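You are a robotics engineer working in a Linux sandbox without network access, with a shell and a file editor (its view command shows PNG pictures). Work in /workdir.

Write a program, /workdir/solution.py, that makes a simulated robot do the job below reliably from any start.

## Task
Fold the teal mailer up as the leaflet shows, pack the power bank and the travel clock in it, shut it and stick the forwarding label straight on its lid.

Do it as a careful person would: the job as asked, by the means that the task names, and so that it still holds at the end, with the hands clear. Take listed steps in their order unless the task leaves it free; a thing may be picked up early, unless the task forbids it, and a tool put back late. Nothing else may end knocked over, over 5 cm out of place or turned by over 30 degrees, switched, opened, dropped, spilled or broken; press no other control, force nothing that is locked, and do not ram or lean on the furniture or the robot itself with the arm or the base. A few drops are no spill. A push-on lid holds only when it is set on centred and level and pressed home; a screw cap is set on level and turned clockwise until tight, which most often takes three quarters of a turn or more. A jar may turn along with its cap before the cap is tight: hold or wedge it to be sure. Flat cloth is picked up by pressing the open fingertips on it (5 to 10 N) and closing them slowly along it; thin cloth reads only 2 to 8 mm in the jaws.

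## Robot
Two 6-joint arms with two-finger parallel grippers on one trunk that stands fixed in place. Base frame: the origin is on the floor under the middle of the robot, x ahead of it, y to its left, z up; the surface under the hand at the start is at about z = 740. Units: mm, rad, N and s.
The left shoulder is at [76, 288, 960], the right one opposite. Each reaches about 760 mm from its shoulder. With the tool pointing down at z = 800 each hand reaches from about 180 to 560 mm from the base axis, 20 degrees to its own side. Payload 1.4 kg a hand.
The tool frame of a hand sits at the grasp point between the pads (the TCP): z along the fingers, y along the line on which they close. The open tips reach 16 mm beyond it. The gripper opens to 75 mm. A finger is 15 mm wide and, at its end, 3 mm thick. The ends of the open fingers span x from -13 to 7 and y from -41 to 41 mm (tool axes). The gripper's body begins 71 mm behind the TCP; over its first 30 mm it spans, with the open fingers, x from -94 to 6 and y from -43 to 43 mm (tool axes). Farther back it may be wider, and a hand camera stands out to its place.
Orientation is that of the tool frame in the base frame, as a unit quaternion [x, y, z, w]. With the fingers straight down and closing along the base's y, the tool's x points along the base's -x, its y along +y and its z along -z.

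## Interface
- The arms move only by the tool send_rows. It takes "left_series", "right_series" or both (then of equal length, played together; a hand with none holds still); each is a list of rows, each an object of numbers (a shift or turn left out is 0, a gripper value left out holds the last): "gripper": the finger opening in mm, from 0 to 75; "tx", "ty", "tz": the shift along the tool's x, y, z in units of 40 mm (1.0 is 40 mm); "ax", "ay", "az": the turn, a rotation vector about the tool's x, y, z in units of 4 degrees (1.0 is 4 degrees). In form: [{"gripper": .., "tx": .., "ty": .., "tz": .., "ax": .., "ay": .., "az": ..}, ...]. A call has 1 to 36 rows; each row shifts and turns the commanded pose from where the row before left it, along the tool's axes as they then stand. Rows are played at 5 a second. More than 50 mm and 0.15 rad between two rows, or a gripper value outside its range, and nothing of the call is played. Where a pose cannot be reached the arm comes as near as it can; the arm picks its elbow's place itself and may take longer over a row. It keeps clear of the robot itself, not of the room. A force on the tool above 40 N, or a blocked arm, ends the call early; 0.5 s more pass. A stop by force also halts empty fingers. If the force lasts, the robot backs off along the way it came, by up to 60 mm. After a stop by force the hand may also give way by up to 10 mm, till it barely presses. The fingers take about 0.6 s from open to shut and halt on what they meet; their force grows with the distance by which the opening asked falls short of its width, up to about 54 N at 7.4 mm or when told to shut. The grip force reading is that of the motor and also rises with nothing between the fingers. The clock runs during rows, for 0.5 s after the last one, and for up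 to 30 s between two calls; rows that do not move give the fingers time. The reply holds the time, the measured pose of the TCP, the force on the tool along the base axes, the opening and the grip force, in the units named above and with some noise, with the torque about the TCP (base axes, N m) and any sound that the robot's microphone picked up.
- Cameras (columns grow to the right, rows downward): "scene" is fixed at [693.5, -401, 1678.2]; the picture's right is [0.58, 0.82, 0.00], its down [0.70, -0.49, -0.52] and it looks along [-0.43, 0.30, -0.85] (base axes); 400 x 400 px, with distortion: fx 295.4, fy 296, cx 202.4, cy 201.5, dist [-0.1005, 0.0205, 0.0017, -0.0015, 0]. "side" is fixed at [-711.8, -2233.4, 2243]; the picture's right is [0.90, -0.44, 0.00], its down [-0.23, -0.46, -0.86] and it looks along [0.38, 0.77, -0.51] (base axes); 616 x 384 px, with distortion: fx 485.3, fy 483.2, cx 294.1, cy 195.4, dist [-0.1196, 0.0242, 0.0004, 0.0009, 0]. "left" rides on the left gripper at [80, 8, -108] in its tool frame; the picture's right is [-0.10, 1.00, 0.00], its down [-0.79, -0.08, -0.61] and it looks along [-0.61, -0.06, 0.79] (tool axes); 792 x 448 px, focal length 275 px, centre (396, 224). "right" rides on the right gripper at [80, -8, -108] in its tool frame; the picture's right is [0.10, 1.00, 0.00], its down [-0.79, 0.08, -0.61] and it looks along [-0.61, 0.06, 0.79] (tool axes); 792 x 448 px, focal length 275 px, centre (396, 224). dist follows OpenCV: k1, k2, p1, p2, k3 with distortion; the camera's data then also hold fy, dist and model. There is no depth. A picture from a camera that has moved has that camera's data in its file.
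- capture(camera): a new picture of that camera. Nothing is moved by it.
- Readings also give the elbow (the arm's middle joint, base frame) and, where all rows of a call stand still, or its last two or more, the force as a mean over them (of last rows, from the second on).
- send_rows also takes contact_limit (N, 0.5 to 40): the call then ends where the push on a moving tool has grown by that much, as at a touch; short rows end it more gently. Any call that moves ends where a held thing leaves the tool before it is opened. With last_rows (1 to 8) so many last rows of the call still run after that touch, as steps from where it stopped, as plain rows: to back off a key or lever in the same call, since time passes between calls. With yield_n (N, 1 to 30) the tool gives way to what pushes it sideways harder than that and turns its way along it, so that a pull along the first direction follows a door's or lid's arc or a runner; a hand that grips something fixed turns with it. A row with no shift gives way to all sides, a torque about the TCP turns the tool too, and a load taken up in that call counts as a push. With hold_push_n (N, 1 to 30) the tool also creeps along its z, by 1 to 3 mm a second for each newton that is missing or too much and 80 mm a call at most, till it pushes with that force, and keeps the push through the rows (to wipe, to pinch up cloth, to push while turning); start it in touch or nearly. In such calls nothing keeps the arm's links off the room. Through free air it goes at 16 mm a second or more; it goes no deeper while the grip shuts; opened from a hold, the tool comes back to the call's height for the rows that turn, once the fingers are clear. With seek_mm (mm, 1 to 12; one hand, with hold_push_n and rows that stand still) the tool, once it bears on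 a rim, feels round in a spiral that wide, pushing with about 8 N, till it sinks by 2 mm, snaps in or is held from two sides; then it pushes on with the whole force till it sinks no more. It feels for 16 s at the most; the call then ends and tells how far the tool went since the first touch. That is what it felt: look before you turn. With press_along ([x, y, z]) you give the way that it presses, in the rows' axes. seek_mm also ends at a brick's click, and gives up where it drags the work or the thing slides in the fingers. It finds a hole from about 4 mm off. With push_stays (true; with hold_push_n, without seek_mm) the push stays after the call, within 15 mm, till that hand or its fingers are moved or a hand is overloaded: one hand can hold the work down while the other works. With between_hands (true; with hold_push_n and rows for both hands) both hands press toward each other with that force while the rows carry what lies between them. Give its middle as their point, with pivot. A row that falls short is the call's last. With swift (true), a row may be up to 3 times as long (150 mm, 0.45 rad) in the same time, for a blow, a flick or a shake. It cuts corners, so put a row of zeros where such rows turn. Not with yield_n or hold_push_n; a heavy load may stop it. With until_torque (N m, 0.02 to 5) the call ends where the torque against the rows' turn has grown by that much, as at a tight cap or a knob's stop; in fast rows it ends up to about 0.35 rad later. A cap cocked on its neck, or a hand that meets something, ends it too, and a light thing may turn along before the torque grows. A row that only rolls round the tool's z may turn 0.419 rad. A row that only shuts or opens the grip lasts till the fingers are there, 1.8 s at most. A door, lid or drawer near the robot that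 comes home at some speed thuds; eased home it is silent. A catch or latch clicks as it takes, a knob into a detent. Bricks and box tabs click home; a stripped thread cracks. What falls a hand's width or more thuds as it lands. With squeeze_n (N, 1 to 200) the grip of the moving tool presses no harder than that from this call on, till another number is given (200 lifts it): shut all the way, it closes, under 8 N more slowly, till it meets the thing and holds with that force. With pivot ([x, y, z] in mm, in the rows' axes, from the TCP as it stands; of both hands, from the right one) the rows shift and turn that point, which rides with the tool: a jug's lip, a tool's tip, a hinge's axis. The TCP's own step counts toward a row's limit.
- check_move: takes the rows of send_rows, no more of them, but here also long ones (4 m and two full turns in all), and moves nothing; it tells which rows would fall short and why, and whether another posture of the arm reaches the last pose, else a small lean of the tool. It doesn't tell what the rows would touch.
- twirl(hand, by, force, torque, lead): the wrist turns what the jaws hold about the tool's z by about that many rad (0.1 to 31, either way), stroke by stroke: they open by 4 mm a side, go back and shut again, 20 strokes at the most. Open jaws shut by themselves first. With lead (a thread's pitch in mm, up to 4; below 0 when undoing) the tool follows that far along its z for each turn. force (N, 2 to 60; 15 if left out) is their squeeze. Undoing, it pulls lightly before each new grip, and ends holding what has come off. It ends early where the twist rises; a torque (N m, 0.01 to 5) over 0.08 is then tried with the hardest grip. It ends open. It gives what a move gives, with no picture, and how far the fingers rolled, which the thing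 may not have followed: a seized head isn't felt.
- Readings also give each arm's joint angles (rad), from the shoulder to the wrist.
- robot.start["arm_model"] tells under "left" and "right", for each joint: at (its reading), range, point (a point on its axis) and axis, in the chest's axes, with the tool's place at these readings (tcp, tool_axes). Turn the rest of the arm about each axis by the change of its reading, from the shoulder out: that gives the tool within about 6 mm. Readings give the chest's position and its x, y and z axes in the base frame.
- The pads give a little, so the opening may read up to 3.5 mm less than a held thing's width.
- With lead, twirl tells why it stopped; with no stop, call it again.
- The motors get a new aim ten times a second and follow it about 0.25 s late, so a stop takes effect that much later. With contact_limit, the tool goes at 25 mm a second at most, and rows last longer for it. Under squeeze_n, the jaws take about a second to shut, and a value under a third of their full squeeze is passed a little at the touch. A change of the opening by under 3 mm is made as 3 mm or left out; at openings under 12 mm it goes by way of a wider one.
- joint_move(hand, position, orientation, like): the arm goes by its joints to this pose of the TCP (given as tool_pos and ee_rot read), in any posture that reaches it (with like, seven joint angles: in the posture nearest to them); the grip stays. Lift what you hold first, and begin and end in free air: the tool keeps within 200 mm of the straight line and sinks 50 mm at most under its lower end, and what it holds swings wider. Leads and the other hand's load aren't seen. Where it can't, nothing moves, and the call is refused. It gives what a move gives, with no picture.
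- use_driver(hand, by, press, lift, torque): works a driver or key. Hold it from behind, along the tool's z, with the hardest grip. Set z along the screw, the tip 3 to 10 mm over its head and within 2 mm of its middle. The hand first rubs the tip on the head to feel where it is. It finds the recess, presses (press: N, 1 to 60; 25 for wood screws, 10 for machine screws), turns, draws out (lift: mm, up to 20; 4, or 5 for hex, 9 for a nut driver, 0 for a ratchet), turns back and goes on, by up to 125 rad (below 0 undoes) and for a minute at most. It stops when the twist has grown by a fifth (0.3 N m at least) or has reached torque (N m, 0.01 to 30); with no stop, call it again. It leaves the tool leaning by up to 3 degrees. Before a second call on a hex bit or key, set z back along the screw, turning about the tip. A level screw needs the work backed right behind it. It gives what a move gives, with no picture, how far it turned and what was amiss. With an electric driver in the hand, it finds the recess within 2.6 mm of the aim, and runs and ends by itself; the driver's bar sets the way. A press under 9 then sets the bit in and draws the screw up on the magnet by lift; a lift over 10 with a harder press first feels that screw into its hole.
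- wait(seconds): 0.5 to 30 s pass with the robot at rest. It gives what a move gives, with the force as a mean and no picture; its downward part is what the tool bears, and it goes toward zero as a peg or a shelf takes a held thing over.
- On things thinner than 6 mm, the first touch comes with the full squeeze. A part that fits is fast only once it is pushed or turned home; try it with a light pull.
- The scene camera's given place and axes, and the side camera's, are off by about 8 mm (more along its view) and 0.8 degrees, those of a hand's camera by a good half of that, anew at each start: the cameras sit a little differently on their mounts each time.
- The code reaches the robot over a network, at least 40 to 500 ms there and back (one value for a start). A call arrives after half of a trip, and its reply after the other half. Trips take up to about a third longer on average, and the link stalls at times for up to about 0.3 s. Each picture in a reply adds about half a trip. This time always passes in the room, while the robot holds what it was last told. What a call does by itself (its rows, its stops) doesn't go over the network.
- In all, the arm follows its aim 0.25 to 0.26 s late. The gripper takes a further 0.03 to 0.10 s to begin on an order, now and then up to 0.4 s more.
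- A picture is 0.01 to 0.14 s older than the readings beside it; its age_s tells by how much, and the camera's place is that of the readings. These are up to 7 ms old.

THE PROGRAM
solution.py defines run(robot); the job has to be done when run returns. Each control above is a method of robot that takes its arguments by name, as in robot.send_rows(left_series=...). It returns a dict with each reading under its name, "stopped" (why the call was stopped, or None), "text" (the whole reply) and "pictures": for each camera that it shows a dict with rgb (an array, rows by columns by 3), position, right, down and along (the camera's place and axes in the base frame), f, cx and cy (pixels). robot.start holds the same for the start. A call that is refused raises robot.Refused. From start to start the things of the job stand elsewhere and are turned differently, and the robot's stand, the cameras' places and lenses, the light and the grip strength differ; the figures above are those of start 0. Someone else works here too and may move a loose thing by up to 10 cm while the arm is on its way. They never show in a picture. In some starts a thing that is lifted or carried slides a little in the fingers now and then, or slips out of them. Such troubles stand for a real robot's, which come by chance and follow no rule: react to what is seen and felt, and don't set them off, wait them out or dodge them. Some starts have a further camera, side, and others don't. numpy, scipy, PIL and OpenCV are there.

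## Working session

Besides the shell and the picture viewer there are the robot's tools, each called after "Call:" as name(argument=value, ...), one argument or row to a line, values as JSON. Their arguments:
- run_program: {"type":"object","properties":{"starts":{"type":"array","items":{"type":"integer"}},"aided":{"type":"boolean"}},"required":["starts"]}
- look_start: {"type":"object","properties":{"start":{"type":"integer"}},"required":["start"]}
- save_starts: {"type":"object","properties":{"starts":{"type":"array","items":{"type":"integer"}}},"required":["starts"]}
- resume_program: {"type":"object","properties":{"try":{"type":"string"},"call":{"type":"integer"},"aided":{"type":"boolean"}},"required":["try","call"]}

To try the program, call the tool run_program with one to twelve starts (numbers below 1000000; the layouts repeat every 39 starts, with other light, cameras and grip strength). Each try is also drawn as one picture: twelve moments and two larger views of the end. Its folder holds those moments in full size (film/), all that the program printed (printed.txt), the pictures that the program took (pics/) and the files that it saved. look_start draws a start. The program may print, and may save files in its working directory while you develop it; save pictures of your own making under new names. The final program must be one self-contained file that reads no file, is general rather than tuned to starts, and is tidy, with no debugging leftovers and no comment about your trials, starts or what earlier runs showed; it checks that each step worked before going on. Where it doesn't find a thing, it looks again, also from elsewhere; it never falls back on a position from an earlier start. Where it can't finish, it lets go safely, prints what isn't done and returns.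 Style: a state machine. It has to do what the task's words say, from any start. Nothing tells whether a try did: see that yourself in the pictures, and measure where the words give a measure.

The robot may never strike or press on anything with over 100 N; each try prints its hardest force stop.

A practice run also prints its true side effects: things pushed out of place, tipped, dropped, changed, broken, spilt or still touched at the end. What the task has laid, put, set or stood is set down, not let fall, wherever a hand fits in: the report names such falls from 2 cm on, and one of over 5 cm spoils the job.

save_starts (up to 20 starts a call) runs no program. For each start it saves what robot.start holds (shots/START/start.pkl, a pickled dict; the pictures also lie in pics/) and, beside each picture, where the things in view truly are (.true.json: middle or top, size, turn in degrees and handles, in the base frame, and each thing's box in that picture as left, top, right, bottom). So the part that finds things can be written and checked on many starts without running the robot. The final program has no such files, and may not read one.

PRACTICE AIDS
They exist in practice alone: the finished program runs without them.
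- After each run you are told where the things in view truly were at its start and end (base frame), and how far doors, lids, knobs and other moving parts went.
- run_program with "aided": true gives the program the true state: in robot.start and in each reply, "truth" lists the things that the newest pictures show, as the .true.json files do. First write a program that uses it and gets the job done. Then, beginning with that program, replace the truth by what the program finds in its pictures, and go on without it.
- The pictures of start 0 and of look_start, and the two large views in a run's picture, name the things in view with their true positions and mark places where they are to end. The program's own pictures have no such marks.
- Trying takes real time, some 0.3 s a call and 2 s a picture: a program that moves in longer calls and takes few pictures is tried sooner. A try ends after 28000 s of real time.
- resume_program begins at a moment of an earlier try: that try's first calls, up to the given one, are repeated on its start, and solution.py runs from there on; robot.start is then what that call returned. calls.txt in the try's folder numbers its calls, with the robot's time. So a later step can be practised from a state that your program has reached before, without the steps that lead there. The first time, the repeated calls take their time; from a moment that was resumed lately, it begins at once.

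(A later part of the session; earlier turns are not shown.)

```bash
cd /workdir; cat src/strokes.py
```

```text
# ---------------------------------------------------------------- strokes
#
# Most strokes are laid out in a crease's frame: x out along the unfolded panel, y along the crease, z the way
# it folds. The fingers close across the crease. 'side' is the end of the crease that the camera faces, 'lean'
# tilts the hand toward its camera, 'roll' tilts it the way the panel folds.

def length_of(name):
    return {'outer': WALL, 'front': FRONT_END - FLOOR_Y, 'tuck': TUCK_END - TUCK_Y}.get(name.rstrip('RL'), 50.6)


def side_panels(end):
    return [name + end for name in ('outer', 'top', 'inner', 'front_ear', 'back_ear')]


def across(side, lean, roll):
    return rot_y(-roll) @ pointing(-UP, vectors(0, side, 0)) @ rot_y(-lean)


def fingertip(lean, offset=0.0):
    """The tool point that touches first when the hand leans; offset picks a finger."""
    return vectors(np.clip(0.4 * lean, -4, 4), offset, 16)


def pinch_stroke(name, push=12.0, gap=6.0):
    """One fingertip bears on the card behind a crease and slides up to it; the other rolls the flap up by its edge."""
    length, touches = length_of(name), (name, BLANK.names[BLANK.parent[BLANK.index[name]]])

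    def build(shape, side, lean, along):
        crease, start = BLANK.crease(name, shape), shape[BLANK.index[name]]
        caught = length * sin(start) + CARD / 2

        def leg(rolls, heights, opening, press=0.0, inward=0.0, free=0.0):
            rolls, span = np.asarray(rolls, float), np.maximum(opening, length - 2)
            angles = np.degrees(np.arcsin(np.minimum((span * sin(rolls) + caught * cos(rolls)) / length, 0.95)))
            inner = length * cos(angles) + caught * sin(rolls) - (span - free) * cos(rolls)
            poses = crease @ placed(across(side, lean, rolls), vectors(inner, along, heights), fingertip(lean, -side * span / 2))
            return Leg(poses, opening, BLANK.changed(shape, **{name: angles}), fingertip(lean, -side * 28), touches,
                       push * np.asarray(press), -UP - inward * crease[:3, 0])
        rolls = np.array([0, 3, 7, 11, 15, 19, 24, 30, 36, 42]) * (1 - start / 80)
        return 0.05 * np.abs(lean - 10), {
            'near': leg(-2.4, [55, 9], WIDE, free=gap),
            'press': leg(-2.4, [5, 1, -2, -2, 0, 0, 0], WIDE, [0, 0, 0, 0, 0.3, 0.65, 1], free=gap),
            'shut': leg([-2.4], 0, WIDE - gap - 3, 1, 0.15),
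            'roll': leg(rolls, 0, np.maximum(63 - 3 * np.arange(10), 45), 1, 0.15),
            'open': leg([20, 13], 0, np.array([55, WIDE]), 0.7, free=np.array([0, gap])),
            'leave': leg([13, 8], [25, 60], WIDE, free=gap)}
    return build


def press_stroke(touches, height=0.0, opening=0.0, push=8.0):
    """The fingertips press down on level card."""
    def build(shape, x, y, facing, lean):
        def leg(heights, press=0.0):
            poses = placed(rot_z(facing) @ across(1, lean, 0), vectors(x, y, height + heights), fingertip(lean))
            return Leg(poses, opening, shape, fingertip(lean), touches, press)
        return 0.04 * np.abs(lean - 10), {
            'near': leg(np.array([50, 10])),
            'press': leg(np.array([4, 1, -1, -1, 0, 0, 0, 0]), push * np.array([0, 0, 0, 0.15, 0.3, 0.55, 0.8, 1]))}
    return build


def held(name, lean, side, along, depth, angles):
    """The tool's frame, in a crease's frame, with a flap between its fingers."""
    reach = length_of(name) - depth
    return placed(across(side, lean, angles - 90), vectors(reach * cos(angles), along, reach * sin(angles)), fingertip(lean))


def bite_legs(name, shape, side, lean, along, slope, aloft=False):
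    """The fingers come down a slope, one under a raised flap and one over it, and shut. Also gives their depth."""
    length, crease, start = length_of(name), BLANK.crease(name, shape), shape[BLANK.index[name]]
    R, point = across(side, lean, slope - 90), fingertip(lean)
    depth = 22.0 if aloft else np.minimum(24, (length * sin(start) - 7.5) / sin(slope))
    opening = 54.0 if aloft else 36.0
    aside = opening / 2 - (27 if name == 'tuck' else 6 if aloft else np.clip((start - 10) / 4, 2, 16))
    u = length * cos(start) - depth * cos(slope) - aside * sin(slope)
    z = length * sin(start) - depth * sin(slope) + aside * cos(slope)
    way, depth = np.array([60, 34]), np.minimum(depth + 5 * (not aloft), 24)
    outside = (u + way * cos(slope), z + way * sin(slope)) if start > 30 or aloft else (u + 26, z + np.array([40, 0]))
    return depth, {
        'near': Leg(crease @ placed(R, vectors(outside[0], along, outside[1]), point), opening, shape),
        'in': Leg(crease @ placed(R, vectors(u, along, z), point), opening, shape, touches=(name,)),
        'shut': Leg(crease @ held(name, lean, side, along, depth, slope), 0.0, shape, touches=(name,))}


def wall_stroke(ear, end=156, rest=92, aloft=False, push=16):
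    """A hand takes an ear by its faces, and by it folds the ear's wall right over and back upright."""
    wall = ear.split('_')[0]

    def build(shape, side, lean, along, slope, middle, last):
        depth, legs = bite_legs(ear, shape, side, lean, along, slope, aloft)

        def leg(angles, opening=0.0, back=0.0, press=0.0):
            bends = middle + np.where(angles < 90, slope - middle, 1.1 * (middle - last)) * cos(angles)
            poses = BLANK.crease(ear, BLANK.changed(shape, **{wall: angles})) @ held(ear, lean, side, along, depth, bends)
            part = Leg(backed(poses, back), opening, BLANK.changed(shape, **{wall: angles, ear: bends}),
                       touches=(ear, 'wing' + ear[-1]), press=press)
            part.alone = True
            return part
        start = shape[BLANK.index[wall]]
        for part in legs.values():
            part.raised = 16.0 * (aloft and start < 30)
        legs.update(over=leg(np.linspace(start + 14, end - 12, 10), press=np.linspace(1, 4, 10)),
                    iron=leg(np.full(3, end), press=push * np.array([0.5, 0.8, 1])),
                    back=leg(np.linspace(end - 16, rest, 4), press=np.linspace(5, 1, 4)),
                    leave=leg(np.array([rest, rest]), 36.0, [15, 50]))
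        return 0.08 * np.abs(slope - 35) + 0.05 * np.abs(last), legs
    return build


def flap_stroke(name, end=154, push=16):
    """A hand takes a raised flap by its faces, folds it right over and brings it back upright."""
    def build(shape, side, lean, along):
        start = shape[BLANK.index[name]]
        depth, legs = bite_legs(name, shape, side, lean, along, start)

        def leg(angles, opening=0.0, back=0.0, press=0.0):
            poses = BLANK.crease(name, shape) @ held(name, lean, side, along, depth, angles)
            return Leg(backed(poses, back), opening,
                       BLANK.changed(shape, **{name: angles}), touches=(name,), press=press)
        legs.update(over=leg(np.linspace(start + 24, end - 10, 6), press=np.linspace(1, 4, 6)),
                    iron=leg(np.full(3, end), press=push * np.array([0.5, 0.8, 1])),
                    back=leg(np.linspace(end - 16, 92, 4), press=np.linspace(5, 1, 4)),
                    leave=leg(np.array([90, 90]), 36.0, [15, 50]))
        return 0.05 * np.abs(lean), legs
    return build


def clamp_stroke(name, push, upright=None):
    """A hand takes a standing wall, or a rolled side, by its faces, and bears down on it."""
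    layers, touches = (3.4, side_panels(name[-1])) if name.startswith('outer') else (0.0, (name,))

    def build(shape, side, lean, along):
        crease, start = BLANK.crease(name, shape) @ frame(None, (-layers, 0, 0)), shape[BLANK.index[name]]

        def leg(angle, back, opening, press=0.0):
            poses = backed(crease @ held(name, lean, side, along, 24, angle), back)
            return Leg(poses, opening, BLANK.changed(shape, **{name: angle}), touches=touches, press=press)
        return 0.05 * np.abs(lean - 10), {
            'near': leg(start, [70, 42], 30.0), 'in': leg(start, [0], 30.0), 'press': leg(upright or start, [0], 0.0, push)}
    return build


def poke_stroke(name, end, sink=0.0, radius=40.0, push=2.2, rest=78):
    """The shut fingertips push a flap right over, and let it come back."""
    point = np.array([0, 0, 12.0])

    def build(shape, up, along, lean, twist, first, last):
        crease, start = BLANK.crease(name, shape), shape[BLANK.index[name]]

        def leg(angles, gap, press=0.0, back=0.0):
            slopes = first + (last - first) * np.clip(angles / 130, 0, 1)
            R = across(up, lean, slopes - 90) @ rot_z(twist)
            place = vectors(radius * cos(angles) + gap * sin(angles), along, radius * sin(angles) - gap * cos(angles))
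            way = rotate(crease[:3, :3], vectors(-sin(angles), 0, cos(angles))) - sink * np.clip(angles / 45 - 1.5, 0, 1)[:, None] * UP
            poses = backed(crease @ placed(R, place, point), back)
            return Leg(poses, 0.0, BLANK.changed(shape, **{name: angles}), point, (name,), press, way)
        over, back = np.linspace(start, end, 9), np.linspace(end - 18, rest, 4)
        return 0.05 * np.abs(first + 35) + 0.04 * np.abs(last - 45) + 0.06 * np.abs(lean - 35), {
            'near': leg(np.array([start, start]), np.array([20, 14]), back=[45, 0]),
            'over': leg(over, 6, push * np.clip((over - start) / 25, 0, 1)),
            'back': leg(back, 6, push * (back - rest) / 70),
            'leave': leg(np.array([rest, rest]), 14, back=[5, 55])}
    return build


def roll_stroke(end, first=35.0, moment=160.0):
    """One fingertip rolls a side up and over; the other finger backs the outer wall, and the two shut on it."""
    panels = [name + end for name in ('outer', 'top', 'inner')]

    def build(shape, side, lean, along):
        crease, shape = BLANK.crease(panels[0], shape), BLANK.changed(shape, front=88.0, back=88.0)

        def leg(outer, top, inner, radius, slopes, load=0.0, drag=0.0, back=0.0, opening=None):
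            outer, top, inner, radius, slopes = (np.asarray(v, float) for v in (outer, top, inner, radius, slopes))
            shapes, flap = BLANK.changed(shape, **dict(zip(panels, (outer, top, inner)))), outer + top + inner
            u = WALL * cos(outer) + 7 * cos(outer + top) + radius * cos(flap) + 3 * sin(flap)
            z = WALL * sin(outer) + 7 * sin(outer + top) + radius * sin(flap) - 3 * cos(flap)
            if opening is None:
                opening = np.where(flap > 140, (6 - u) / sin(slopes), np.clip(z - 25, 4, 50))
            point = fingertip(lean, -side * opening / 2)
            poses = crease @ placed(across(side, lean, slopes - 90), vectors(u, along, z), point)
            lever = np.where(top > 25, radius + 7 * (inner < 20), np.hypot(u, z))
            way = vectors(-sin(flap) * (flap < 180), 0, cos(flap)) + drag * vectors(cos(flap), 0, sin(flap))
            return Leg(backed(poses, back), opening, shapes, fingertip(lean), panels,
                       load * moment / lever, rotate(crease[:3, :3], way))
        rise = np.array([12, 24, 38, 52, 66, 80, 90, 90])
        return 0.06 * np.abs(lean - 20), {
            'near': leg([5, 5], 0, 0, 44, first, back=[70, 30]),
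            'up': leg(rise, [0, 0, 2, 4, 6, 7, 8, 30], [0, 0, 2, 4, 6, 6, 6, 8], [44, 44, 44, 42, 40, 38, 36, 34],
                      first + (58 - first) * np.clip(rise / 45 - 1, 0, 1), load=1),
            'over': leg(90, [50, 70, 88, 90], [10, 12, 16, 32], 33, [58, 62, 68, 74], load=1),
            'down': leg(90, 90, [48, 62, 74], [36, 40, 44], [82, 90, 90], load=1, drag=1),
            'shut': leg(90, 90, [88], 48, 90),
            'leave': leg([90, 90], 90, 88, 48, 90, back=[0, 75], opening=30.0)}
    return build


def nudge_stroke(end, radius=125.0, upright=104.0):
    """The shut fingertips push the back wall upright, from behind a wing."""
    point, s = np.array([0, 0, 12.0]), 1 if end == 'R' else -1

    def build(shape, lean, slope, twist):
        crease, start = BLANK.crease('back', shape), shape[BLANK.index['back']]

        def leg(angles, gap, back=0.0):
            angles = np.asarray(angles, float)
            place = vectors(radius * cos(angles) + gap * sin(angles), -s * 108, radius * sin(angles) - gap * cos(angles))
            poses = crease @ placed(across(-s, lean, slope - 90) @ rot_z(twist), place, point)
            return Leg(backed(poses, back), 0.0, BLANK.changed(shape, back=angles),
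                       point, ('wing' + end,))
        return 0.05 * np.abs(slope - 50), {
            'near': leg([start, start], 20, [50, 0]), 'push': leg(np.linspace(start, upright, 4), 6),
            'leave': leg([84, 84], 20, [0, 50])}
    return build


def seat_stroke(end, push=20.0):
    """The fingertips press across a rolled side's ridge, so that its tabs go home."""
    def build(shape, facing, tilt, along):
        R = rot_x(tilt) @ rot_z(facing) @ across(1, 0, 0)

        def leg(heights, press=0.0):
            poses = placed(R, vectors(SIGN[end] * (FLOOR_X - 5), along, heights), TIP_END)
            return Leg(poses, 0.0, shape, TIP_END, side_panels(end), press)
        return 0.05 * np.abs(tilt) + 0.05 * np.abs(along), {
            'near': leg(np.array([115, 74])), 'press': leg(np.array([63, 63, 63, 63]), push * np.array([0, 0.3, 0.7, 1]))}
    return build


def thing_stroke(pose, half, slack=20.0):
    """A hand takes a flat thing across its width, or sets it down; the pose is that of its underside."""
    def build(shape, facing, lean, tilt, skew, along):
        R = rot_z(skew) @ rot_y(tilt) @ across(facing, lean, 0)
        opening = np.minimum(2 * half[0] + slack + 0.8 * np.abs(skew), WIDE)
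        grip = pose @ placed(R, vectors(0, along - 4 * facing * sin(lean), (half[0] + 6) * np.abs(sin(tilt))), fingertip(lean))

        def leg(heights, press=0.0):
            return Leg(frame(None, np.reshape(heights, (-1, 1)) * UP) @ grip, opening, shape, fingertip(lean), ('floor',), press)
        return 0.05 * np.abs(lean - 25) + 0.6 * np.abs(tilt) + 0.3 * np.abs(skew) + 0.1 * np.abs(along), {
            'near': leg([85, 30]), 'in': leg([5, 0], np.array([0, 2]))}
    return build


def tuck_stroke(end=110.0):
    """A hand takes the tuck flap by its faces and folds it forward while the lid leans back."""
    def build(shape, side, lean, along, slope, back):
        depth, legs = bite_legs('tuck', shape, side, lean, along, slope, aloft=True)

        def leg(lids, tucks, opening=0.0, away=0.0, press=0.0):
            both = BLANK.changed(shape, lid=lids, tuck=tucks)
            poses = BLANK.crease('tuck', both) @ held('tuck', lean, side, along, depth, tucks)
            return Leg(backed(poses, away), opening, both, touches=('tuck',), press=press)
        t = np.linspace(0.25, 1, 4)
        legs.update(over=leg(-back * t, slope + (end - slope) * t, press=5),
                    back=leg(-back * (1 - t), end * (1 - 0.45 * t), press=4 * (1 - t)),
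                    leave=leg(0 * back, np.full(2, 0.55 * end), 36.0, [15, 50]))
        return 0.05 * np.abs(lean) + 0.2 * back, legs
    return build


def curl_stroke(name, radius=36.0, push=4.0, rest=90):
    """One fingertip rolls a flap over; the other gets behind the panel that bears it, and the two shut on both."""
    touches = (name, 'lid', 'tuck')

    def build(shape, side, lean, along, first, last):
        crease, start = BLANK.crease(name, shape), shape[BLANK.index[name]]

        def leg(angles, gap, press=0.0, back=0.0):
            angles = np.asarray(angles, float)
            slopes = first + (last - first) * np.clip(angles / 130, 0, 1)
            reach, give = np.interp(angles, [20, 80], [radius + 4, radius]), np.interp(angles, [0, 25, 80, 115], [0, 10, 10, 0])
            u, z = reach * cos(angles) + gap * sin(angles), reach * sin(angles) - gap * cos(angles) + give * (gap < 10)
            opening = np.interp(angles, [95, 140, 180], [radius + 22, radius * sin(140) + 6, 0]) + 4 * (angles > 165)
            poses = crease @ placed(across(side, lean, slopes - 90), vectors(u, along, z), fingertip(lean, -side * opening / 2))
            way = rotate(crease[:3, :3], vectors(-sin(angles), 0, cos(angles) * (angles < 90)))
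            return Leg(backed(poses, back), opening, BLANK.changed(shape, **{name: angles}),
                       fingertip(lean), touches, press, way)
        over, back = np.linspace(start, 145, 8), np.linspace(150, rest, 4)
        return 0.05 * np.abs(first + 20) + 0.2 * np.abs(last) + 0.04 * np.abs(np.abs(lean) - 30), {
            'near': leg([start, start], np.array([20, 14]), back=[45, 0]),
            'over': leg(over, 3, push * np.clip((over - start) / 25, 0, 1)),
            'shut': leg([160, 172], 2),
            'back': leg(back, 3, push * (back - rest) / 70),
            'leave': leg([rest, rest], 14, back=[5, 55])}
    return build


def close_stroke(bend=112.0, radius=37.0, behind=50.0):
    """One finger bends the tuck in and the other lowers the lid, till the tuck is behind the front wall; then it presses."""
    chord = radius * cos(bend) + CARD / 2 * sin(bend) + behind, radius * sin(bend) + CARD / 2 * (1 - cos(bend))
    span, pitch = np.hypot(*chord), np.degrees(np.arctan2(*chord))

    def build(shape, side, lean, along):
        def leg(lids, tucks, pitches, opening, place, finger, inward=0.0, down=0.0, back=0.0):
            lids, tucks = np.broadcast_arrays(np.asarray(lids, float), np.asarray(tucks, float))
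            both, opening = BLANK.changed(shape, lid=lids, tuck=tucks), np.asarray(opening, float)
            R, crease = across(side, lean, -90 - np.asarray(pitches)), BLANK.crease('tuck', both)
            poses = crease @ placed(R, vectors(place[0], along, place[1]), fingertip(lean, finger * side * opening / 2))
            way = rotate(crease[..., :3, :3], vectors(-np.asarray(inward), 0, down))
            return Leg(backed(poses, back), opening, both, fingertip(lean), ('lid', 'tuck'), 1.0, way)

        def on_tuck(lids, tucks, gap=CARD / 2, **rest):
            tucks = np.asarray(tucks, float)
            place = radius * cos(tucks) + gap * sin(tucks), radius * sin(tucks) - gap * cos(tucks)
            opening = span + 0.45 * (bend - np.maximum(tucks, 92))
            return leg(lids, tucks, np.interp(tucks, [45, 100], [0, pitch]), opening, place, -1, **rest)

        def on_lid(lids, pitches, opening, **rest):
            return leg(lids, 90.0, pitches, opening, (-behind, -CARD / 2), 1, **rest)
        lid, tuck = shape[BLANK.index['lid']], shape[BLANK.index['tuck']]
        return 0.05 * np.abs(lean) + 0.05 * np.abs(along), {
            'near': on_tuck(lid, [tuck, tuck], np.array([14, 10]), back=[50, 0]),
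            'over': on_tuck(lid + np.linspace(0, 12, 5), np.linspace(tuck, 96, 5), inward=[0, 1.5, 3.5, 5, 5], down=[0, 0.5, 0.5, 0, -0.5]),
            'shut': on_tuck(lid + 14, [(96 + bend) / 2, bend], inward=4.5),
            'swing': on_tuck(np.linspace(lid + 14, 50, 4)[1:], np.full(3, bend), inward=[4, 3.5, 3], down=1.2),
            'lower': on_tuck([56, 63, 69], np.full(3, bend), inward=3, down=1.2),
            'press': on_lid([71, 74, 82, 92, 92], [58, 72, 80, 80, 80], [span, span + 6, 72, 72, 72], inward=[1.5, 0, 0, 0, 0], down=[3, 3.5, 4, 5, 8]),
            'leave': on_lid([90, 90], 80, 72, back=[12, 70])}
    return build


LABEL = np.array([35.0, 50.0])
LABEL_BITE, OVERHANG, DROOP, HOVER = 17.0, 24.0, 35.0, 12.0
LID_TOP, FEEDER_TOP = WALL + CARD / 2, TABLE_Z + 75
LABEL_PLACE = np.array([17.0, 1.0, LID_TOP])


def label_grip(side, lean, slope, place):
    return placed(across(side, lean, slope - 90), place, fingertip(lean))


def peel_stroke(edge):
    """The fingers bend the label's overhang up between them and peel it off; edge is the feeder's, x pointing off it."""
    def build(shape, side, lean, slope, along):
        def leg(slopes, out, opening, up=0.0, pull=0.0):
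            poses = edge @ label_grip(side, lean, slopes, vectors(out * cos(slopes), along, out * sin(slopes) + up))
            return Leg(poses, opening, shape, fingertip(lean), press=pull, way=edge[:3, :3] @ vectors(cos(70), 0, sin(70)))
        bends, steep = slope * np.array([1, 0.8, 0.55, 0]), np.maximum(slope, [40, 55, 55])
        depths, gaps = np.minimum(OVERHANG * cos(bends) - 11, OVERHANG - LABEL_BITE), 2 * OVERHANG * sin(bends)
        return 0.15 * np.abs(slope - 25) + 0.12 * np.abs(lean) + 0.15 * np.abs(along), {
            'near': leg(slope, np.array([70, 36]), gaps[..., :1] + 22),
            'in': leg(slope, depths[..., :1], gaps[..., :1] + 22),
            'shut': leg(slope, depths, gaps),
            'peel': leg(steep, OVERHANG - LABEL_BITE, 0.0, pull=np.array([3, 5, 6])),
            'lift': leg(steep[..., -1:], np.array([17, 24, 34, 42]), 0.0, np.array([11, 30, 47, 65]), np.array([5, 4, 2, 0]))}
    return build


def hanging_label(facing, height):
    """The frame of the label, drooping from the fingers, with its far edge at some height over its place on the lid."""
    return frame(rot_z(facing), LABEL_PLACE + height * UP) @ placed(rot_y(-DROOP), -LABEL[0] * X, -LABEL[0] * X)


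def lay_stroke(shape, facing, side, lean, slope, along):
    """A hand lays the label on the lid, far edge first, and draws its finger out from under it."""
    far, free = frame(rot_z(facing), LABEL_PLACE) @ frame(None, -LABEL[0] * X), 2 * LABEL[0] - LABEL_BITE

    def leg(out, up, opening):
        return Leg(far @ label_grip(side, lean, slope, vectors(out, along, up)), opening, shape, fingertip(lean), BLANK.names)
    down = np.array([DROOP, 25, 15, 6])
    return 0.3 * (slope - 20), {
        'near': leg(free * cos(DROOP), free * sin(DROOP) + np.array([40, HOVER]), 0.0),
        'down': leg(free * cos(down), free * sin(down), 0.0),
        'out': leg(free + np.array([2, 20, 45, 60]), np.array([7, 7, 12, 45]), 10.0)}
```

```bash
cd /workdir; cat src/plan.py; cat src/motion.py
```

```text
# ---------------------------------------------------------------- choosing strokes, places and routes

class Leg:
    """Part of a stroke: tool poses in the box frame, with the opening, push and mailer's shape at each.

    The mailer may be raised off the table for it, and the hand may be alone, the other having let go.
    """

    def __init__(self, poses, opening, shape, point=TIP_END, touches=(), press=0.0, way=-UP):
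        self.poses, self.point = poses, np.reshape(point, (-1, 3))[0]
        count = poses.shape[:-2]
        self.openings, self.shape = np.broadcast_to(opening, count), shape
        self.touches = np.isin(BLANK.names, touches)
        self.forces = np.broadcast_to(press, count)[..., None] * way
        self.raised, self.alone = 0.0, False


class Family:
    """A kind of stroke: a function that gives its cost and named legs, and the values to try for its arguments."""

    def __init__(self, build, **values):
        self.build, self.names = build, list(values)
        self.rows = np.array(list(itertools.product(*values.values())), float)

    def outline(self, shape):
        """The cost of each member, and the first and last poses of its legs."""
        cost, legs = self.build(shape, **{name: self.rows[:, [i]] for i, name in enumerate(self.names)})
        poses = [np.broadcast_to(leg.poses[..., [0, -1], :, :], (len(self.rows), 2, 4, 4)) for leg in legs.values()]
        return np.broadcast_to(cost, (len(self.rows), 1))[:, 0], np.concatenate(poses, 1)


class Stroke:
    """One member of a family, for one hand."""

    def __init__(self, family, row, hand, shape):
        self.family, self.row, self.hand = family, row, hand
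        self.values = dict(zip(family.names, family.rows[row, :, None]))
        self.margin, self.balls = 0.0, None
        self.reshape(shape)

    def reshape(self, shape):
        cost, self.legs = self.family.build(shape, **self.values)
        self.cost = float(np.sum(cost))

    def shift(self, motion):
        for leg in self.legs.values():
            leg.poses = motion @ leg.poses

    def kept(self, *names):
        """Some of its values, for a stroke that goes on with the same grip."""
        return {name: self.values[name] for name in names}

    def same(self, other):
        return other is not None and (self.family, self.row, self.hand) == (other.family, other.row, other.hand)

    @property
    def shapes(self):
        return np.concatenate([np.broadcast_to(leg.shape, (len(leg.poses), BLANK.count)) for leg in self.legs.values()])

    @property
    def shared(self):
        """The poses at which the other hand is still there."""
        return np.concatenate([[not leg.alone] * len(leg.poses) for leg in self.legs.values()])

    def gap_to(self, balls):
        return min(map(np.min, map(Bulk.between, balls, self.balls[:, self.shared])))

    @property
    def score(self):
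        return min(self.margin, Planner.AMPLE) - self.cost


def rim_at(places, shapes):
    """Points along the mailer's edges in all of some shapes, for each of some places."""
    rim = apply(BLANK.frames(shapes)[..., BLANK.owner[::4], :, :], BLANK.edge[::4]).reshape(-1, 3)
    boxes = box_at(places)
    return rim @ np.swapaxes(boxes[..., :3, :3], -1, -2) + boxes[..., None, :3, 3]


def thread(ends, nodes, gaps, length, berth):
    """Corners of the shortest way between two ends, by way of some nodes, that keeps a berth where the ends allow."""
    end_gaps = gaps(ends)

    def clear(points):
        allowed = np.min([gap + 0.2 * length(points, end) for gap, end in zip(end_gaps, ends)], 0)
        return gaps(points) > np.minimum(berth, allowed) - 3
    if clear(np.linspace(*ends, int(length(*ends) / 14) + 3)).all():
        return ends
    nodes = np.r_[ends, nodes[clear(nodes)]]
    costs, checked = length(nodes[:, None], nodes) + 40, set()
    for _ in range(400):
        before = csgraph.dijkstra(csr_matrix(costs), indices=1, return_predecessors=True)[1]
        if before[0] < 0:
            break
        way = [0]
        while way[-1] != 1:
            way.append(before[way[-1]])
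        for a, b in zip(way, way[1:]):
            if (a, b) not in checked and not clear(np.linspace(nodes[a], nodes[b], int(costs[a, b] / 14))).all():
                costs[a, b] = costs[b, a] = 0
                break
            checked.add((a, b))
        else:
            return nodes[way]
    return None


class Planner:
    """Knows what is in the way, and finds strokes, places and routes that keep clear of it."""
    AMPLE, BERTH, APART = 14.0, 28.0, 14.0
    SHIFTS = np.array(list(itertools.product(range(-90, 61, 30), range(-175, 141, 35), range(-36, 37, 12))), float)

    def __init__(self, arms, belief):
        self.arms, self.belief = arms, belief
        self.blocks, self.ignored, self.ground = {}, set(), None
        self.random = np.random.default_rng(0)

    @contextmanager
    def ignoring(self, names):
        before, self.ignored = self.ignored, self.ignored | set(names)
        try:
            yield
        finally:
            self.ignored = before

    def thing_gaps(self, points):
        gaps = self.ground.gaps(points) if self.ground else np.full(points.shape[:-1], np.inf)
        return np.min([gaps] + [block.gaps(points) for name, block in self.blocks.items() if name not in self.ignored], 0)

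    def free_gaps(self, balls, panels):
        """The least gap from an arm's balls to the table, the mailer and other things."""
        gaps = np.min([balls[..., 2] - TABLE_Z, BLANK.gaps(panels, balls).min(-2), self.thing_gaps(balls)], 0)
        return (gaps - Bulk.RADII).min(-1)

    def work_gaps(self, balls, card=np.inf):
        """Like free gaps, ball by ball, for a hand at work: the fingers' places are known best and need least room."""
        near = np.minimum(card, self.thing_gaps(balls) - Bulk.RADII)
        return np.minimum((near + 2) * Bulk.CARE, balls[..., 2] - TABLE_Z - Bulk.RADII + Bulk.AT_WORK)

    @staticmethod
    def body_gap(commanded):
        """The room left before the robot would refuse a command as too near its own stand."""
        return (STAND.gaps(commanded) - Bulk.RADII)[..., :Bulk.LOWER].min(-1) - 12

    def clearance(self, places, shapes):
        """The room that the mailer has at each of some places, in any of some shapes."""
        points = rim_at(places, shapes)
        gaps = np.minimum(self.thing_gaps(points), np.maximum(points[..., 0] - 110, 0) + STAND.gaps(points) / 4)
        return np.minimum(gaps.min(-1), self.ground.support(places) - 45)

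    def rate(self, stroke, box):
        """The least room that a stroke has, to things (mm) or to the joints' limits (degrees)."""
        arm, margins, swept = self.arms[stroke.hand], [], []
        for leg in stroke.legs.values():
            base, forces = frame(None, leg.raised * UP) @ box, rotate(box[:3, :3], leg.forces)
            q, spare = arm.model.solve(base @ leg.poses, exact=False)
            urged = q + arm.model.strain(q, forces, leg.point)
            balls, commanded = (Bulk.centres(links, leg.openings) for links in (arm.model.links(q), arm.chain.forward(urged)))
            card = BLANK.gaps(base @ BLANK.frames(leg.shape), balls) - Bulk.RADII
            card[:, leg.touches, :Bulk.FINGERS] = np.inf
            margins += [spare.min(), arm.model.spare(urged).min() + 4, self.work_gaps(balls, card.min(1)).min(),
                        self.body_gap(commanded).min(), 50 - np.degrees(np.abs(np.diff(q, axis=0)).max(initial=0)),
                        self.ground.support(balls[forces[:, 2] < -6, :Bulk.FINGERS:Bulk.FINGERS // 2]).min(initial=99)]
            swept.append([balls, commanded])
        stroke.margin, stroke.balls = min(margins), np.concatenate(swept, 1)
        return stroke

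    def strokes(self, families, box, shape, hands=HANDS, count=1, limit=80):
        """The best strokes of some families, the best first."""
        promising = []
        for family in families:
            cost, poses = family.outline(shape)
            for hand in hands:
                spare = self.arms[hand].model.solve(box @ poses, exact=False)[1].min(1)
                bound = np.minimum(spare, self.AMPLE) - cost
                promising += [(bound[row], family, row, hand) for row in np.flatnonzero(spare > 0)]
        promising.sort(key=lambda entry: -entry[0])
        found = []
        for bound, family, row, hand in promising[:limit]:
            if len(found) >= count and found[count - 1].score >= bound:
                break
            stroke = self.rate(Stroke(family, row, hand, shape), box)
            if stroke.margin > 0:
                found = sorted(found + [stroke], key=lambda s: -s.score)
        return found[:count]

    def best(self, families, hand):
        """The best stroke for a hand, where the mailer and the other hand are now."""
        found = self.strokes(families, self.belief.box(), self.belief.shape, [hand], count=24)
        for stroke in found:
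            stroke.margin = min(stroke.margin, stroke.gap_to(self.arms[OTHER[hand]].balls) - self.APART / 2)
        return max((stroke for stroke in found if stroke.margin > 0), key=lambda stroke: stroke.score, default=None)

    def pair(self, works, holds, box, shape, hand, kept=None):
        """The best stroke for a hand, with a hold for the other if any are named. Gives score, margin, stroke and hold."""
        best = -np.inf, 0, None, None
        workers = self.strokes(works, box, shape, [hand], count=6 if holds else 1)
        if not workers or not holds:
            return (workers[0].score, workers[0].margin, workers[0], None) if workers else best
        panels = box @ BLANK.frames(workers[0].shapes[workers[0].shared])
        for hold in self.strokes(holds, box, shape, [OTHER[hand]], count=30):
            pressed = hold.balls[:, -1]
            card = (BLANK.gaps(panels, pressed[0]) - Bulk.RADII + 2) * Bulk.CARE
            card[:, hold.legs['press'].touches, :Bulk.FINGERS] = np.inf
            for work in workers:
                margin = min(work.margin, hold.margin, card.min(), self.AMPLE)
                cost = work.cost + hold.cost - 3 * hold.same(kept)
                if margin > 0 and margin - cost > best[0]:
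                    margin = min(margin, work.gap_to(pressed) - self.APART)
                    if margin > 0 and margin - cost > best[0]:
                        best = margin - cost, margin, work, hold
        return best

    def station(self, fold, kept=None):
        """A place for the mailer, at or near one of a fold's stations, with a stroke and a hold for it."""
        here, shape, options = self.belief.place, self.belief.shape, []
        for hand, *nominal in fold.stations:
            shifts = np.r_[[[*(here[:2] - nominal[:2]), wrap(here[2] - nominal[2])]], self.SHIFTS]
            costs = np.linalg.norm(shifts / (30, 40, 10), axis=1) + (abs(shifts[0, 2]) / 60 + 1.5) * (np.arange(len(shifts)) > 0)
            roomy = self.clearance(nominal + shifts, shape) > 12
            options += [(cost, hand, place) for cost, place in zip(costs[roomy], (nominal + shifts)[roomy]) if cost < 8]
        best, tried = (-np.inf, 0), 0
        for cost, hand, place in sorted(options, key=lambda option: option[0])[:150]:
            score, margin, work, hold = self.pair(fold.works, fold.holds, box_at(place), shape, hand, kept)
            if work and score - cost > best[0] and self.clearance(place, work.shapes) > 8:
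                best = score - cost, margin, place, work, hold
            tried += best[1] > 0
            if best[1] >= fold.ample - 0.5 * tried and tried > 0:
                break
        if not tried:
            raise Setback('there is no place with room for the next fold')
        return best[2:]

    def passage(self, goal):
        """Places by way of which the mailer can slide to a goal."""
        start, shape = self.belief.place, self.belief.shape
        short = wrap(goal[2] - start[2])

        def length(a, b):
            return np.linalg.norm((a - b) * (1, 1, 3.5), axis=-1)
        for twist in (short, short - 360 * np.sign(short)):
            ends = np.array([start, (*goal[:2], start[2] + twist)])
            nodes = self.random.uniform((320, -170, ends[:, 2].min() - 10), (490, 170, ends[:, 2].max() + 10), (250, 3))
            corners = thread(ends, nodes, lambda places: self.clearance(places, shape), length, 15)
            if corners is not None:
                return np.concatenate([np.linspace(a, b, int(length(a, b) / 20) + 2)[1:] for a, b in zip(corners, corners[1:])])
        raise Setback('the mailer has no free way')

    def reach(self, hold, places):
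        """Along how many of some places a hold can take the mailer, with what margin, and the arm's balls on the way."""
        model, leg = self.arms[hold.hand].model, hold.legs['press']
        q, spare = model.solve(box_at(places) @ leg.poses[-1], exact=False)
        balls = Bulk.centres(model.links(q), leg.openings[-1])
        margins = np.min([spare, self.work_gaps(balls).min(-1), self.body_gap(balls)], 0)
        count = np.argmax(np.r_[margins < 2, True])
        return count, margins[:count].min(initial=min(hold.margin, self.AMPLE)), balls

    def handle(self, families, places, wanted):
        """The hold that takes the mailer farthest along some places, and how many of them; wanted ones come first."""
        best = -np.inf, None, 0
        for hold in self.strokes(families, self.belief.box(), self.belief.shape, count=60, limit=200):
            count, margin, _ = self.reach(hold, places)
            if count >= min(3, len(places)):
                score = 2 * count + 30 * (count == len(places)) + margin - hold.cost + 12 * sum(map(hold.same, wanted))
                best = max(best, (score, hold, count), key=lambda entry: entry[0])
        if best[1] is None:
            raise Setback('no hand can shift the mailer')
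        return best[1:]

    def draggers(self, families, places, most=95.0):
        """Two fingertip holds, well apart, that take the flat mailer farthest along some places, and how many of them."""
        box, options = self.belief.box(), {hand: [] for hand in HANDS}
        for family, hand in itertools.product(families, HANDS):
            for hold in self.strokes([family], box, self.belief.shape, [hand], count=4, limit=8):
                leg = hold.legs['press']
                track = apply(np.r_[[box], box_at(places)], apply(leg.poses[-1], leg.point))
                way = np.cumsum(np.linalg.norm(np.diff(track, axis=0), axis=1))
                count, margin, balls = self.reach(hold, places[(way < most) & (self.ground.support(track[1:]) > 15)])
                options[hand].append((count, margin - hold.cost, track[0], balls, hold))
        pairs = [(3 * min(a[0], b[0]) + min(a[1], b[1]) + 0.1 * min(np.linalg.norm(a[2] - b[2]), 260), a, b)
                 for a, b in itertools.product(*options.values()) if min(a[0], b[0]) and np.linalg.norm(a[2] - b[2]) > 170]
        for _, a, b in sorted(pairs, key=lambda pair: -pair[0])[:150]:
            count = min(a[0], b[0])
            if a[4].gap_to(b[4].balls[:, -1]) > 30 and min(Bulk.between(a[3][i], b[3][i]).min() for i in (count // 2, count - 1)) > 30:
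                return (a[4], b[4]), count
        raise Setback('the hands cannot drag the mailer')

    def route(self, hand, goal, opening, load=None):
        """Joint angles by way of which the hand gets to a frame, clear of everything; load is points of what it holds."""
        arm, others = self.arms[hand], self.arms[OTHER[hand]].balls
        panels = self.belief.box() @ BLANK.frames(self.belief.shape)

        def gaps(q):
            links = arm.model.links(q)
            balls, commanded = Bulk.centres(links, opening), Bulk.centres(arm.chain.forward(q), opening)
            arms = np.minimum(Bulk.between(balls, others[0]), Bulk.between(commanded, others[1])).min(-1)
            least = [self.free_gaps(balls, panels), arms, self.body_gap(commanded) + 12]
            if load is not None:
                points = apply(links[0][:, None], load)
                least += [BLANK.gaps(panels, points).min((1, 2)), self.thing_gaps(points).min(1), points[..., 2].min(1) - TABLE_Z]
            return np.min(least, 0)

        def length(a, b):
            return np.linalg.norm((a - b) * (400, 400, 330, 230, 180, 110), axis=-1)
        ends = np.array([arm.q, arm.joint_path(goal)])
        backed = [frame(None, up * UP) @ T @ frame(None, -back * UP) for T in (arm.tool, goal)
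                  for back, up in ((40, 0), (90, 0), (0, 40), (0, 90), (60, 60), (30, 150))]
        backed, spare = arm.model.solve(np.array(backed), exact=False)
        for spread in (1, 1.6):
            about = ends[0] + self.random.uniform(-0.2, 1.2, (90, 1)) * (ends[1] - ends[0])
            about += spread * self.random.normal((0, -0.25, 0, -0.1, 0, 0), (0.3, 0.3, 0.25, 0.4, 0.3, 0.4), (90, 6))
            nodes = np.r_[backed[spare > 0], np.clip(about, *(arm.chain.limits + (0.15, -0.15)).T)]
            corners = thread(ends, nodes, gaps, length, self.BERTH / spread)
            if corners is not None:
                return self.paced(corners, length)
        raise Setback(f'the {hand} hand has no free way')

    @staticmethod
    def paced(corners, length):
        """Rows along straight lines of joint angles, slow at the corners."""
        rows = []
        for a, b in zip(corners, corners[1:]):
            t = np.linspace(0, 1, int(length(a, b) / 32) + 3)[1:, None]
            rows.append(a + (b - a) * (t - 0.7 * np.sin(2 * np.pi * t) / (2 * np.pi)))
        return np.concatenate(rows)

    def views(self, hand, target, steepness=(30, 85), distance=(160, 290), count=24):
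        """Some tool frames from which a hand's camera has a target in its clear half, each with its planned shot."""
        arm, other, draw = self.arms[hand], self.arms[OTHER[hand]].balls[0], self.random.uniform
        ahead = rotate(rot_z(draw(0, 360, 700)) @ rot_y(draw(*steepness, 700)), X)
        axes = pointing(ahead, self.random.normal(size=(700, 3))) @ rot_x(draw(-24, -8, 700)) @ rot_y(draw(-25, 25, 700))
        tools = frame(axes, target - draw(*distance, (700, 1)) * ahead) @ inverse(arm.model.mount)
        q, spare = arm.model.solve(tools, exact=False)
        tools, q = tools[spare > 8][:5 * count], q[spare > 8][:5 * count]
        balls = Bulk.centres(arm.model.links(q), WIDE)
        gaps = [self.free_gaps(balls, self.belief.box() @ BLANK.frames(self.belief.shape)),
                Bulk.between(balls, other).min(-1) - 15, self.body_gap(balls)]
        return [(tools[i], Shot(arm, q[i], [balls[i], other])) for i in np.flatnonzero(np.min(gaps, 0) > 25)[:count]]


# ---------------------------------------------------------------- moving the arms

TIP_END = np.array([0.0, 0.0, 16.0])
WIDE = 75.0


class Arm:
    """One arm: its readings, the pose last commanded, and commands that make up for the joints' friction."""
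    FRICTION = np.radians([0.33, 1.1, 0.65, 0.45, 0.62, 0.45])

    def __init__(self, hand, start):
        self.hand = hand
        chest = frame(orthonormal(np.array(start['chest axes']).T), start['chest position'])
        self.chain = Chain(start['arm_model'][hand], chest, SIDE[hand])
        self.model, self.lens = ArmModel(self.chain), Lens(start['pictures'][hand])
        self.read(start)
        self.resync()
        self.opening = min(self.width, WIDE)

    def read(self, reply):
        self.stated = frame(Rotation.from_quat(reply[self.hand + '_ee_rot']).as_matrix(), reply[self.hand + '_tool_pos'])
        self.q = self.chain.refine(self.stated, np.array(reply[self.hand + '_joint angles'])[JOINTS])
        self.width = reply[self.hand + '_grip_width']
        self.force = np.array(reply[self.hand + '_contact_force'])

    def resync(self):
        self.command, self.q_command = self.stated.copy(), self.q.copy()

    @property
    def lean(self):
        """Which way each joint is being urged, from -1 to 1."""
        return np.clip((self.q_command - self.q) / self.FRICTION, -1, 1)

    @property
    def tool(self):
        return self.model.links(self.q, self.lean)[0]

    @property
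    def balls(self):
        """The arm where it is, and where the robot takes its command to put it."""
        return np.array([Bulk.centres(links, self.width)
                         for links in (self.model.links(self.q), self.chain.forward(self.q_command))])

    def joint_path(self, frames):
        path, margin = self.model.solve(frames)
        if margin.min() < -4:
            raise Setback(f'the {self.hand} arm cannot reach that far')
        return path

    def commands(self, path, forces=None, point=TIP_END):
        """Commands that lead each joint by its friction along a path, and bear with forces at a tool point."""
        lead, last, out = self.lean * self.FRICTION, self.q, []
        for q in path:
            lead = np.clip(lead + 12 * (q - last), -self.FRICTION, self.FRICTION)
            out.append(q + lead)
            last = q
        return np.array(out) + (0 if forces is None else self.model.strain(path, forces, point))

    def even(self, commands, openings):
        """Commands with their openings, and steps put in wherever one would be too long for a row."""
        commands = np.clip(commands, *(self.chain.limits + (0.004, -0.004)).T)
        openings = np.broadcast_to(self.opening if openings is None else openings, len(commands))
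        joints = np.r_[[self.q_command], commands]
        frames, out = self.chain.forward(joints)[0], []
        for i, opening in enumerate(openings):
            distance, angle = apart(frames[i], frames[i + 1])
            count = int(np.ceil(max(distance / 44, angle / 7.6, 1e-6)))
            out += [(q, opening) for q in np.linspace(joints[i], joints[i + 1], count + 1)[1:]]
        return out

    def rows(self, steps):
        rows = []
        for q, opening in steps:
            T = self.chain.forward(q)[0]
            step = inverse(self.command) @ T
            values = np.r_[step[:3, 3] / 40, np.degrees(rot_log(step[:3, :3])) / 4]
            rows.append(dict(zip(('tx', 'ty', 'tz', 'ax', 'ay', 'az'), map(float, values))))
            if opening != self.opening:
                rows[-1]['gripper'] = self.opening = float(np.clip(opening, 0, WIDE))
            self.command, self.q_command = T, q
        return rows


class Rig:
    """Both arms and the robot that plays their rows."""

    def __init__(self, robot):
        self.robot, self.heard, self.slips = robot, '', 0
        self.arms = {hand: Arm(hand, robot.start) for hand in HANDS}

    def play(self, moves, rest=0, **options):
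        """Play commands and openings, given per hand. A stop is a setback unless a contact limit asks for one."""
        steps = {hand: self.arms[hand].even(*move) for hand, move in moves.items()}
        length = max(map(len, steps.values())) + rest
        steps = {hand: some + [some[-1]] * (length - len(some)) for hand, some in steps.items()}
        for first in range(0, length, 36):
            series = {hand + '_series': self.arms[hand].rows(some[first:first + 36]) for hand, some in steps.items()}
            reply = self.robot.send_rows(**series, **options)
            self.heard += ''.join(line for line in reply['text'].splitlines() if 'heard' in line)
            for arm in self.arms.values():
                arm.read(reply)
            if not reply['stopped'] and 'short by' not in reply['text']:
                continue
            left = {hand: ([arm.q_command], None) for hand, arm in self.arms.items()}
            for arm in self.arms.values():
                arm.resync()
            slip = re.search(r'row (\d+).*left the tool', reply['text'])
            if slip:
                self.slips += 1
                first = min(first + int(slip[1]), length - 1)
                left.update({hand: tuple(zip(*some[first:])) for hand, some in steps.items()})
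                return self.play(left, **options)
            if 'contact_limit' in options:
                return False
            raise Setback(f"a move ended early: {reply['stopped'] or 'it fell short'}")
        return True

    def along(self, hand, goals, openings=None, forces=None, point=TIP_END, step=15.0, angle=5.0):
        """Commands and openings for a path through goals; openings and forces are given at the goals."""
        arm = self.arms[hand]
        goals = np.reshape(goals, (-1, 4, 4))
        pieces = [densify(a, [b], step, angle, point) for a, b in zip([arm.tool, *goals], goals)]
        ends = np.cumsum([len(piece) for piece in pieces]) - 1
        rows = np.arange(ends[-1] + 1)
        if openings is not None:
            openings = np.interp(rows, ends, np.broadcast_to(openings, len(goals)))
        if forces is not None:
            forces = np.array([np.interp(rows, ends, part) for part in np.broadcast_to(forces, (len(goals), 3)).T]).T
        return arm.commands(arm.joint_path(np.concatenate(pieces)), forces, point), openings

    def move(self, hand, goals, openings=None, forces=None, point=TIP_END, step=15.0, angle=5.0, **options):
        return self.play({hand: self.along(hand, goals, openings, forces, point, step, angle)}, **options)

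    def grip(self, hand, opening, rest=2, **options):
        """Work the fingers alone. Gives the width that they come to."""
        arm = self.arms[hand]
        self.play({hand: ([arm.q_command], opening)}, rest, **options)
        return arm.width

    def pause(self, seconds):
        reply = self.robot.wait(seconds=seconds)
        for arm in self.arms.values():
            arm.read(reply)

    def settle(self, hand, goal, point=TIP_END, tolerance=1.2):
        """Work off what the soft joints leave between the tool and its goal."""
        arm = self.arms[hand]
        for _ in range(3):
            distance = apart(arm.tool, goal, point)[0]
            if distance < tolerance:
                break
            if distance > 16:
                raise Setback(f'something is in the way of the {hand} hand')
            error = arm.joint_path(goal) - arm.q
            urge, need = arm.q_command - arm.q, np.sign(error) * arm.FRICTION
            slipping = np.sign(error) * (urge - need) > -0.3 * arm.FRICTION
            urge = np.where(np.abs(error) > np.radians(0.08), np.where(slipping, urge, need) + error, urge)
            self.play({hand: ([arm.q + urge], None)}, rest=2)

    def shot(self, hand):
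        picture = self.robot.capture(camera=hand)['pictures'][hand]
        image = cv2.GaussianBlur(np.ascontiguousarray(picture['rgb'][..., :3]), (0, 0), 0.7)
        return Shot(self.arms[hand], self.arms[hand].q, [arm.balls[0] for arm in self.arms.values()], image)
```

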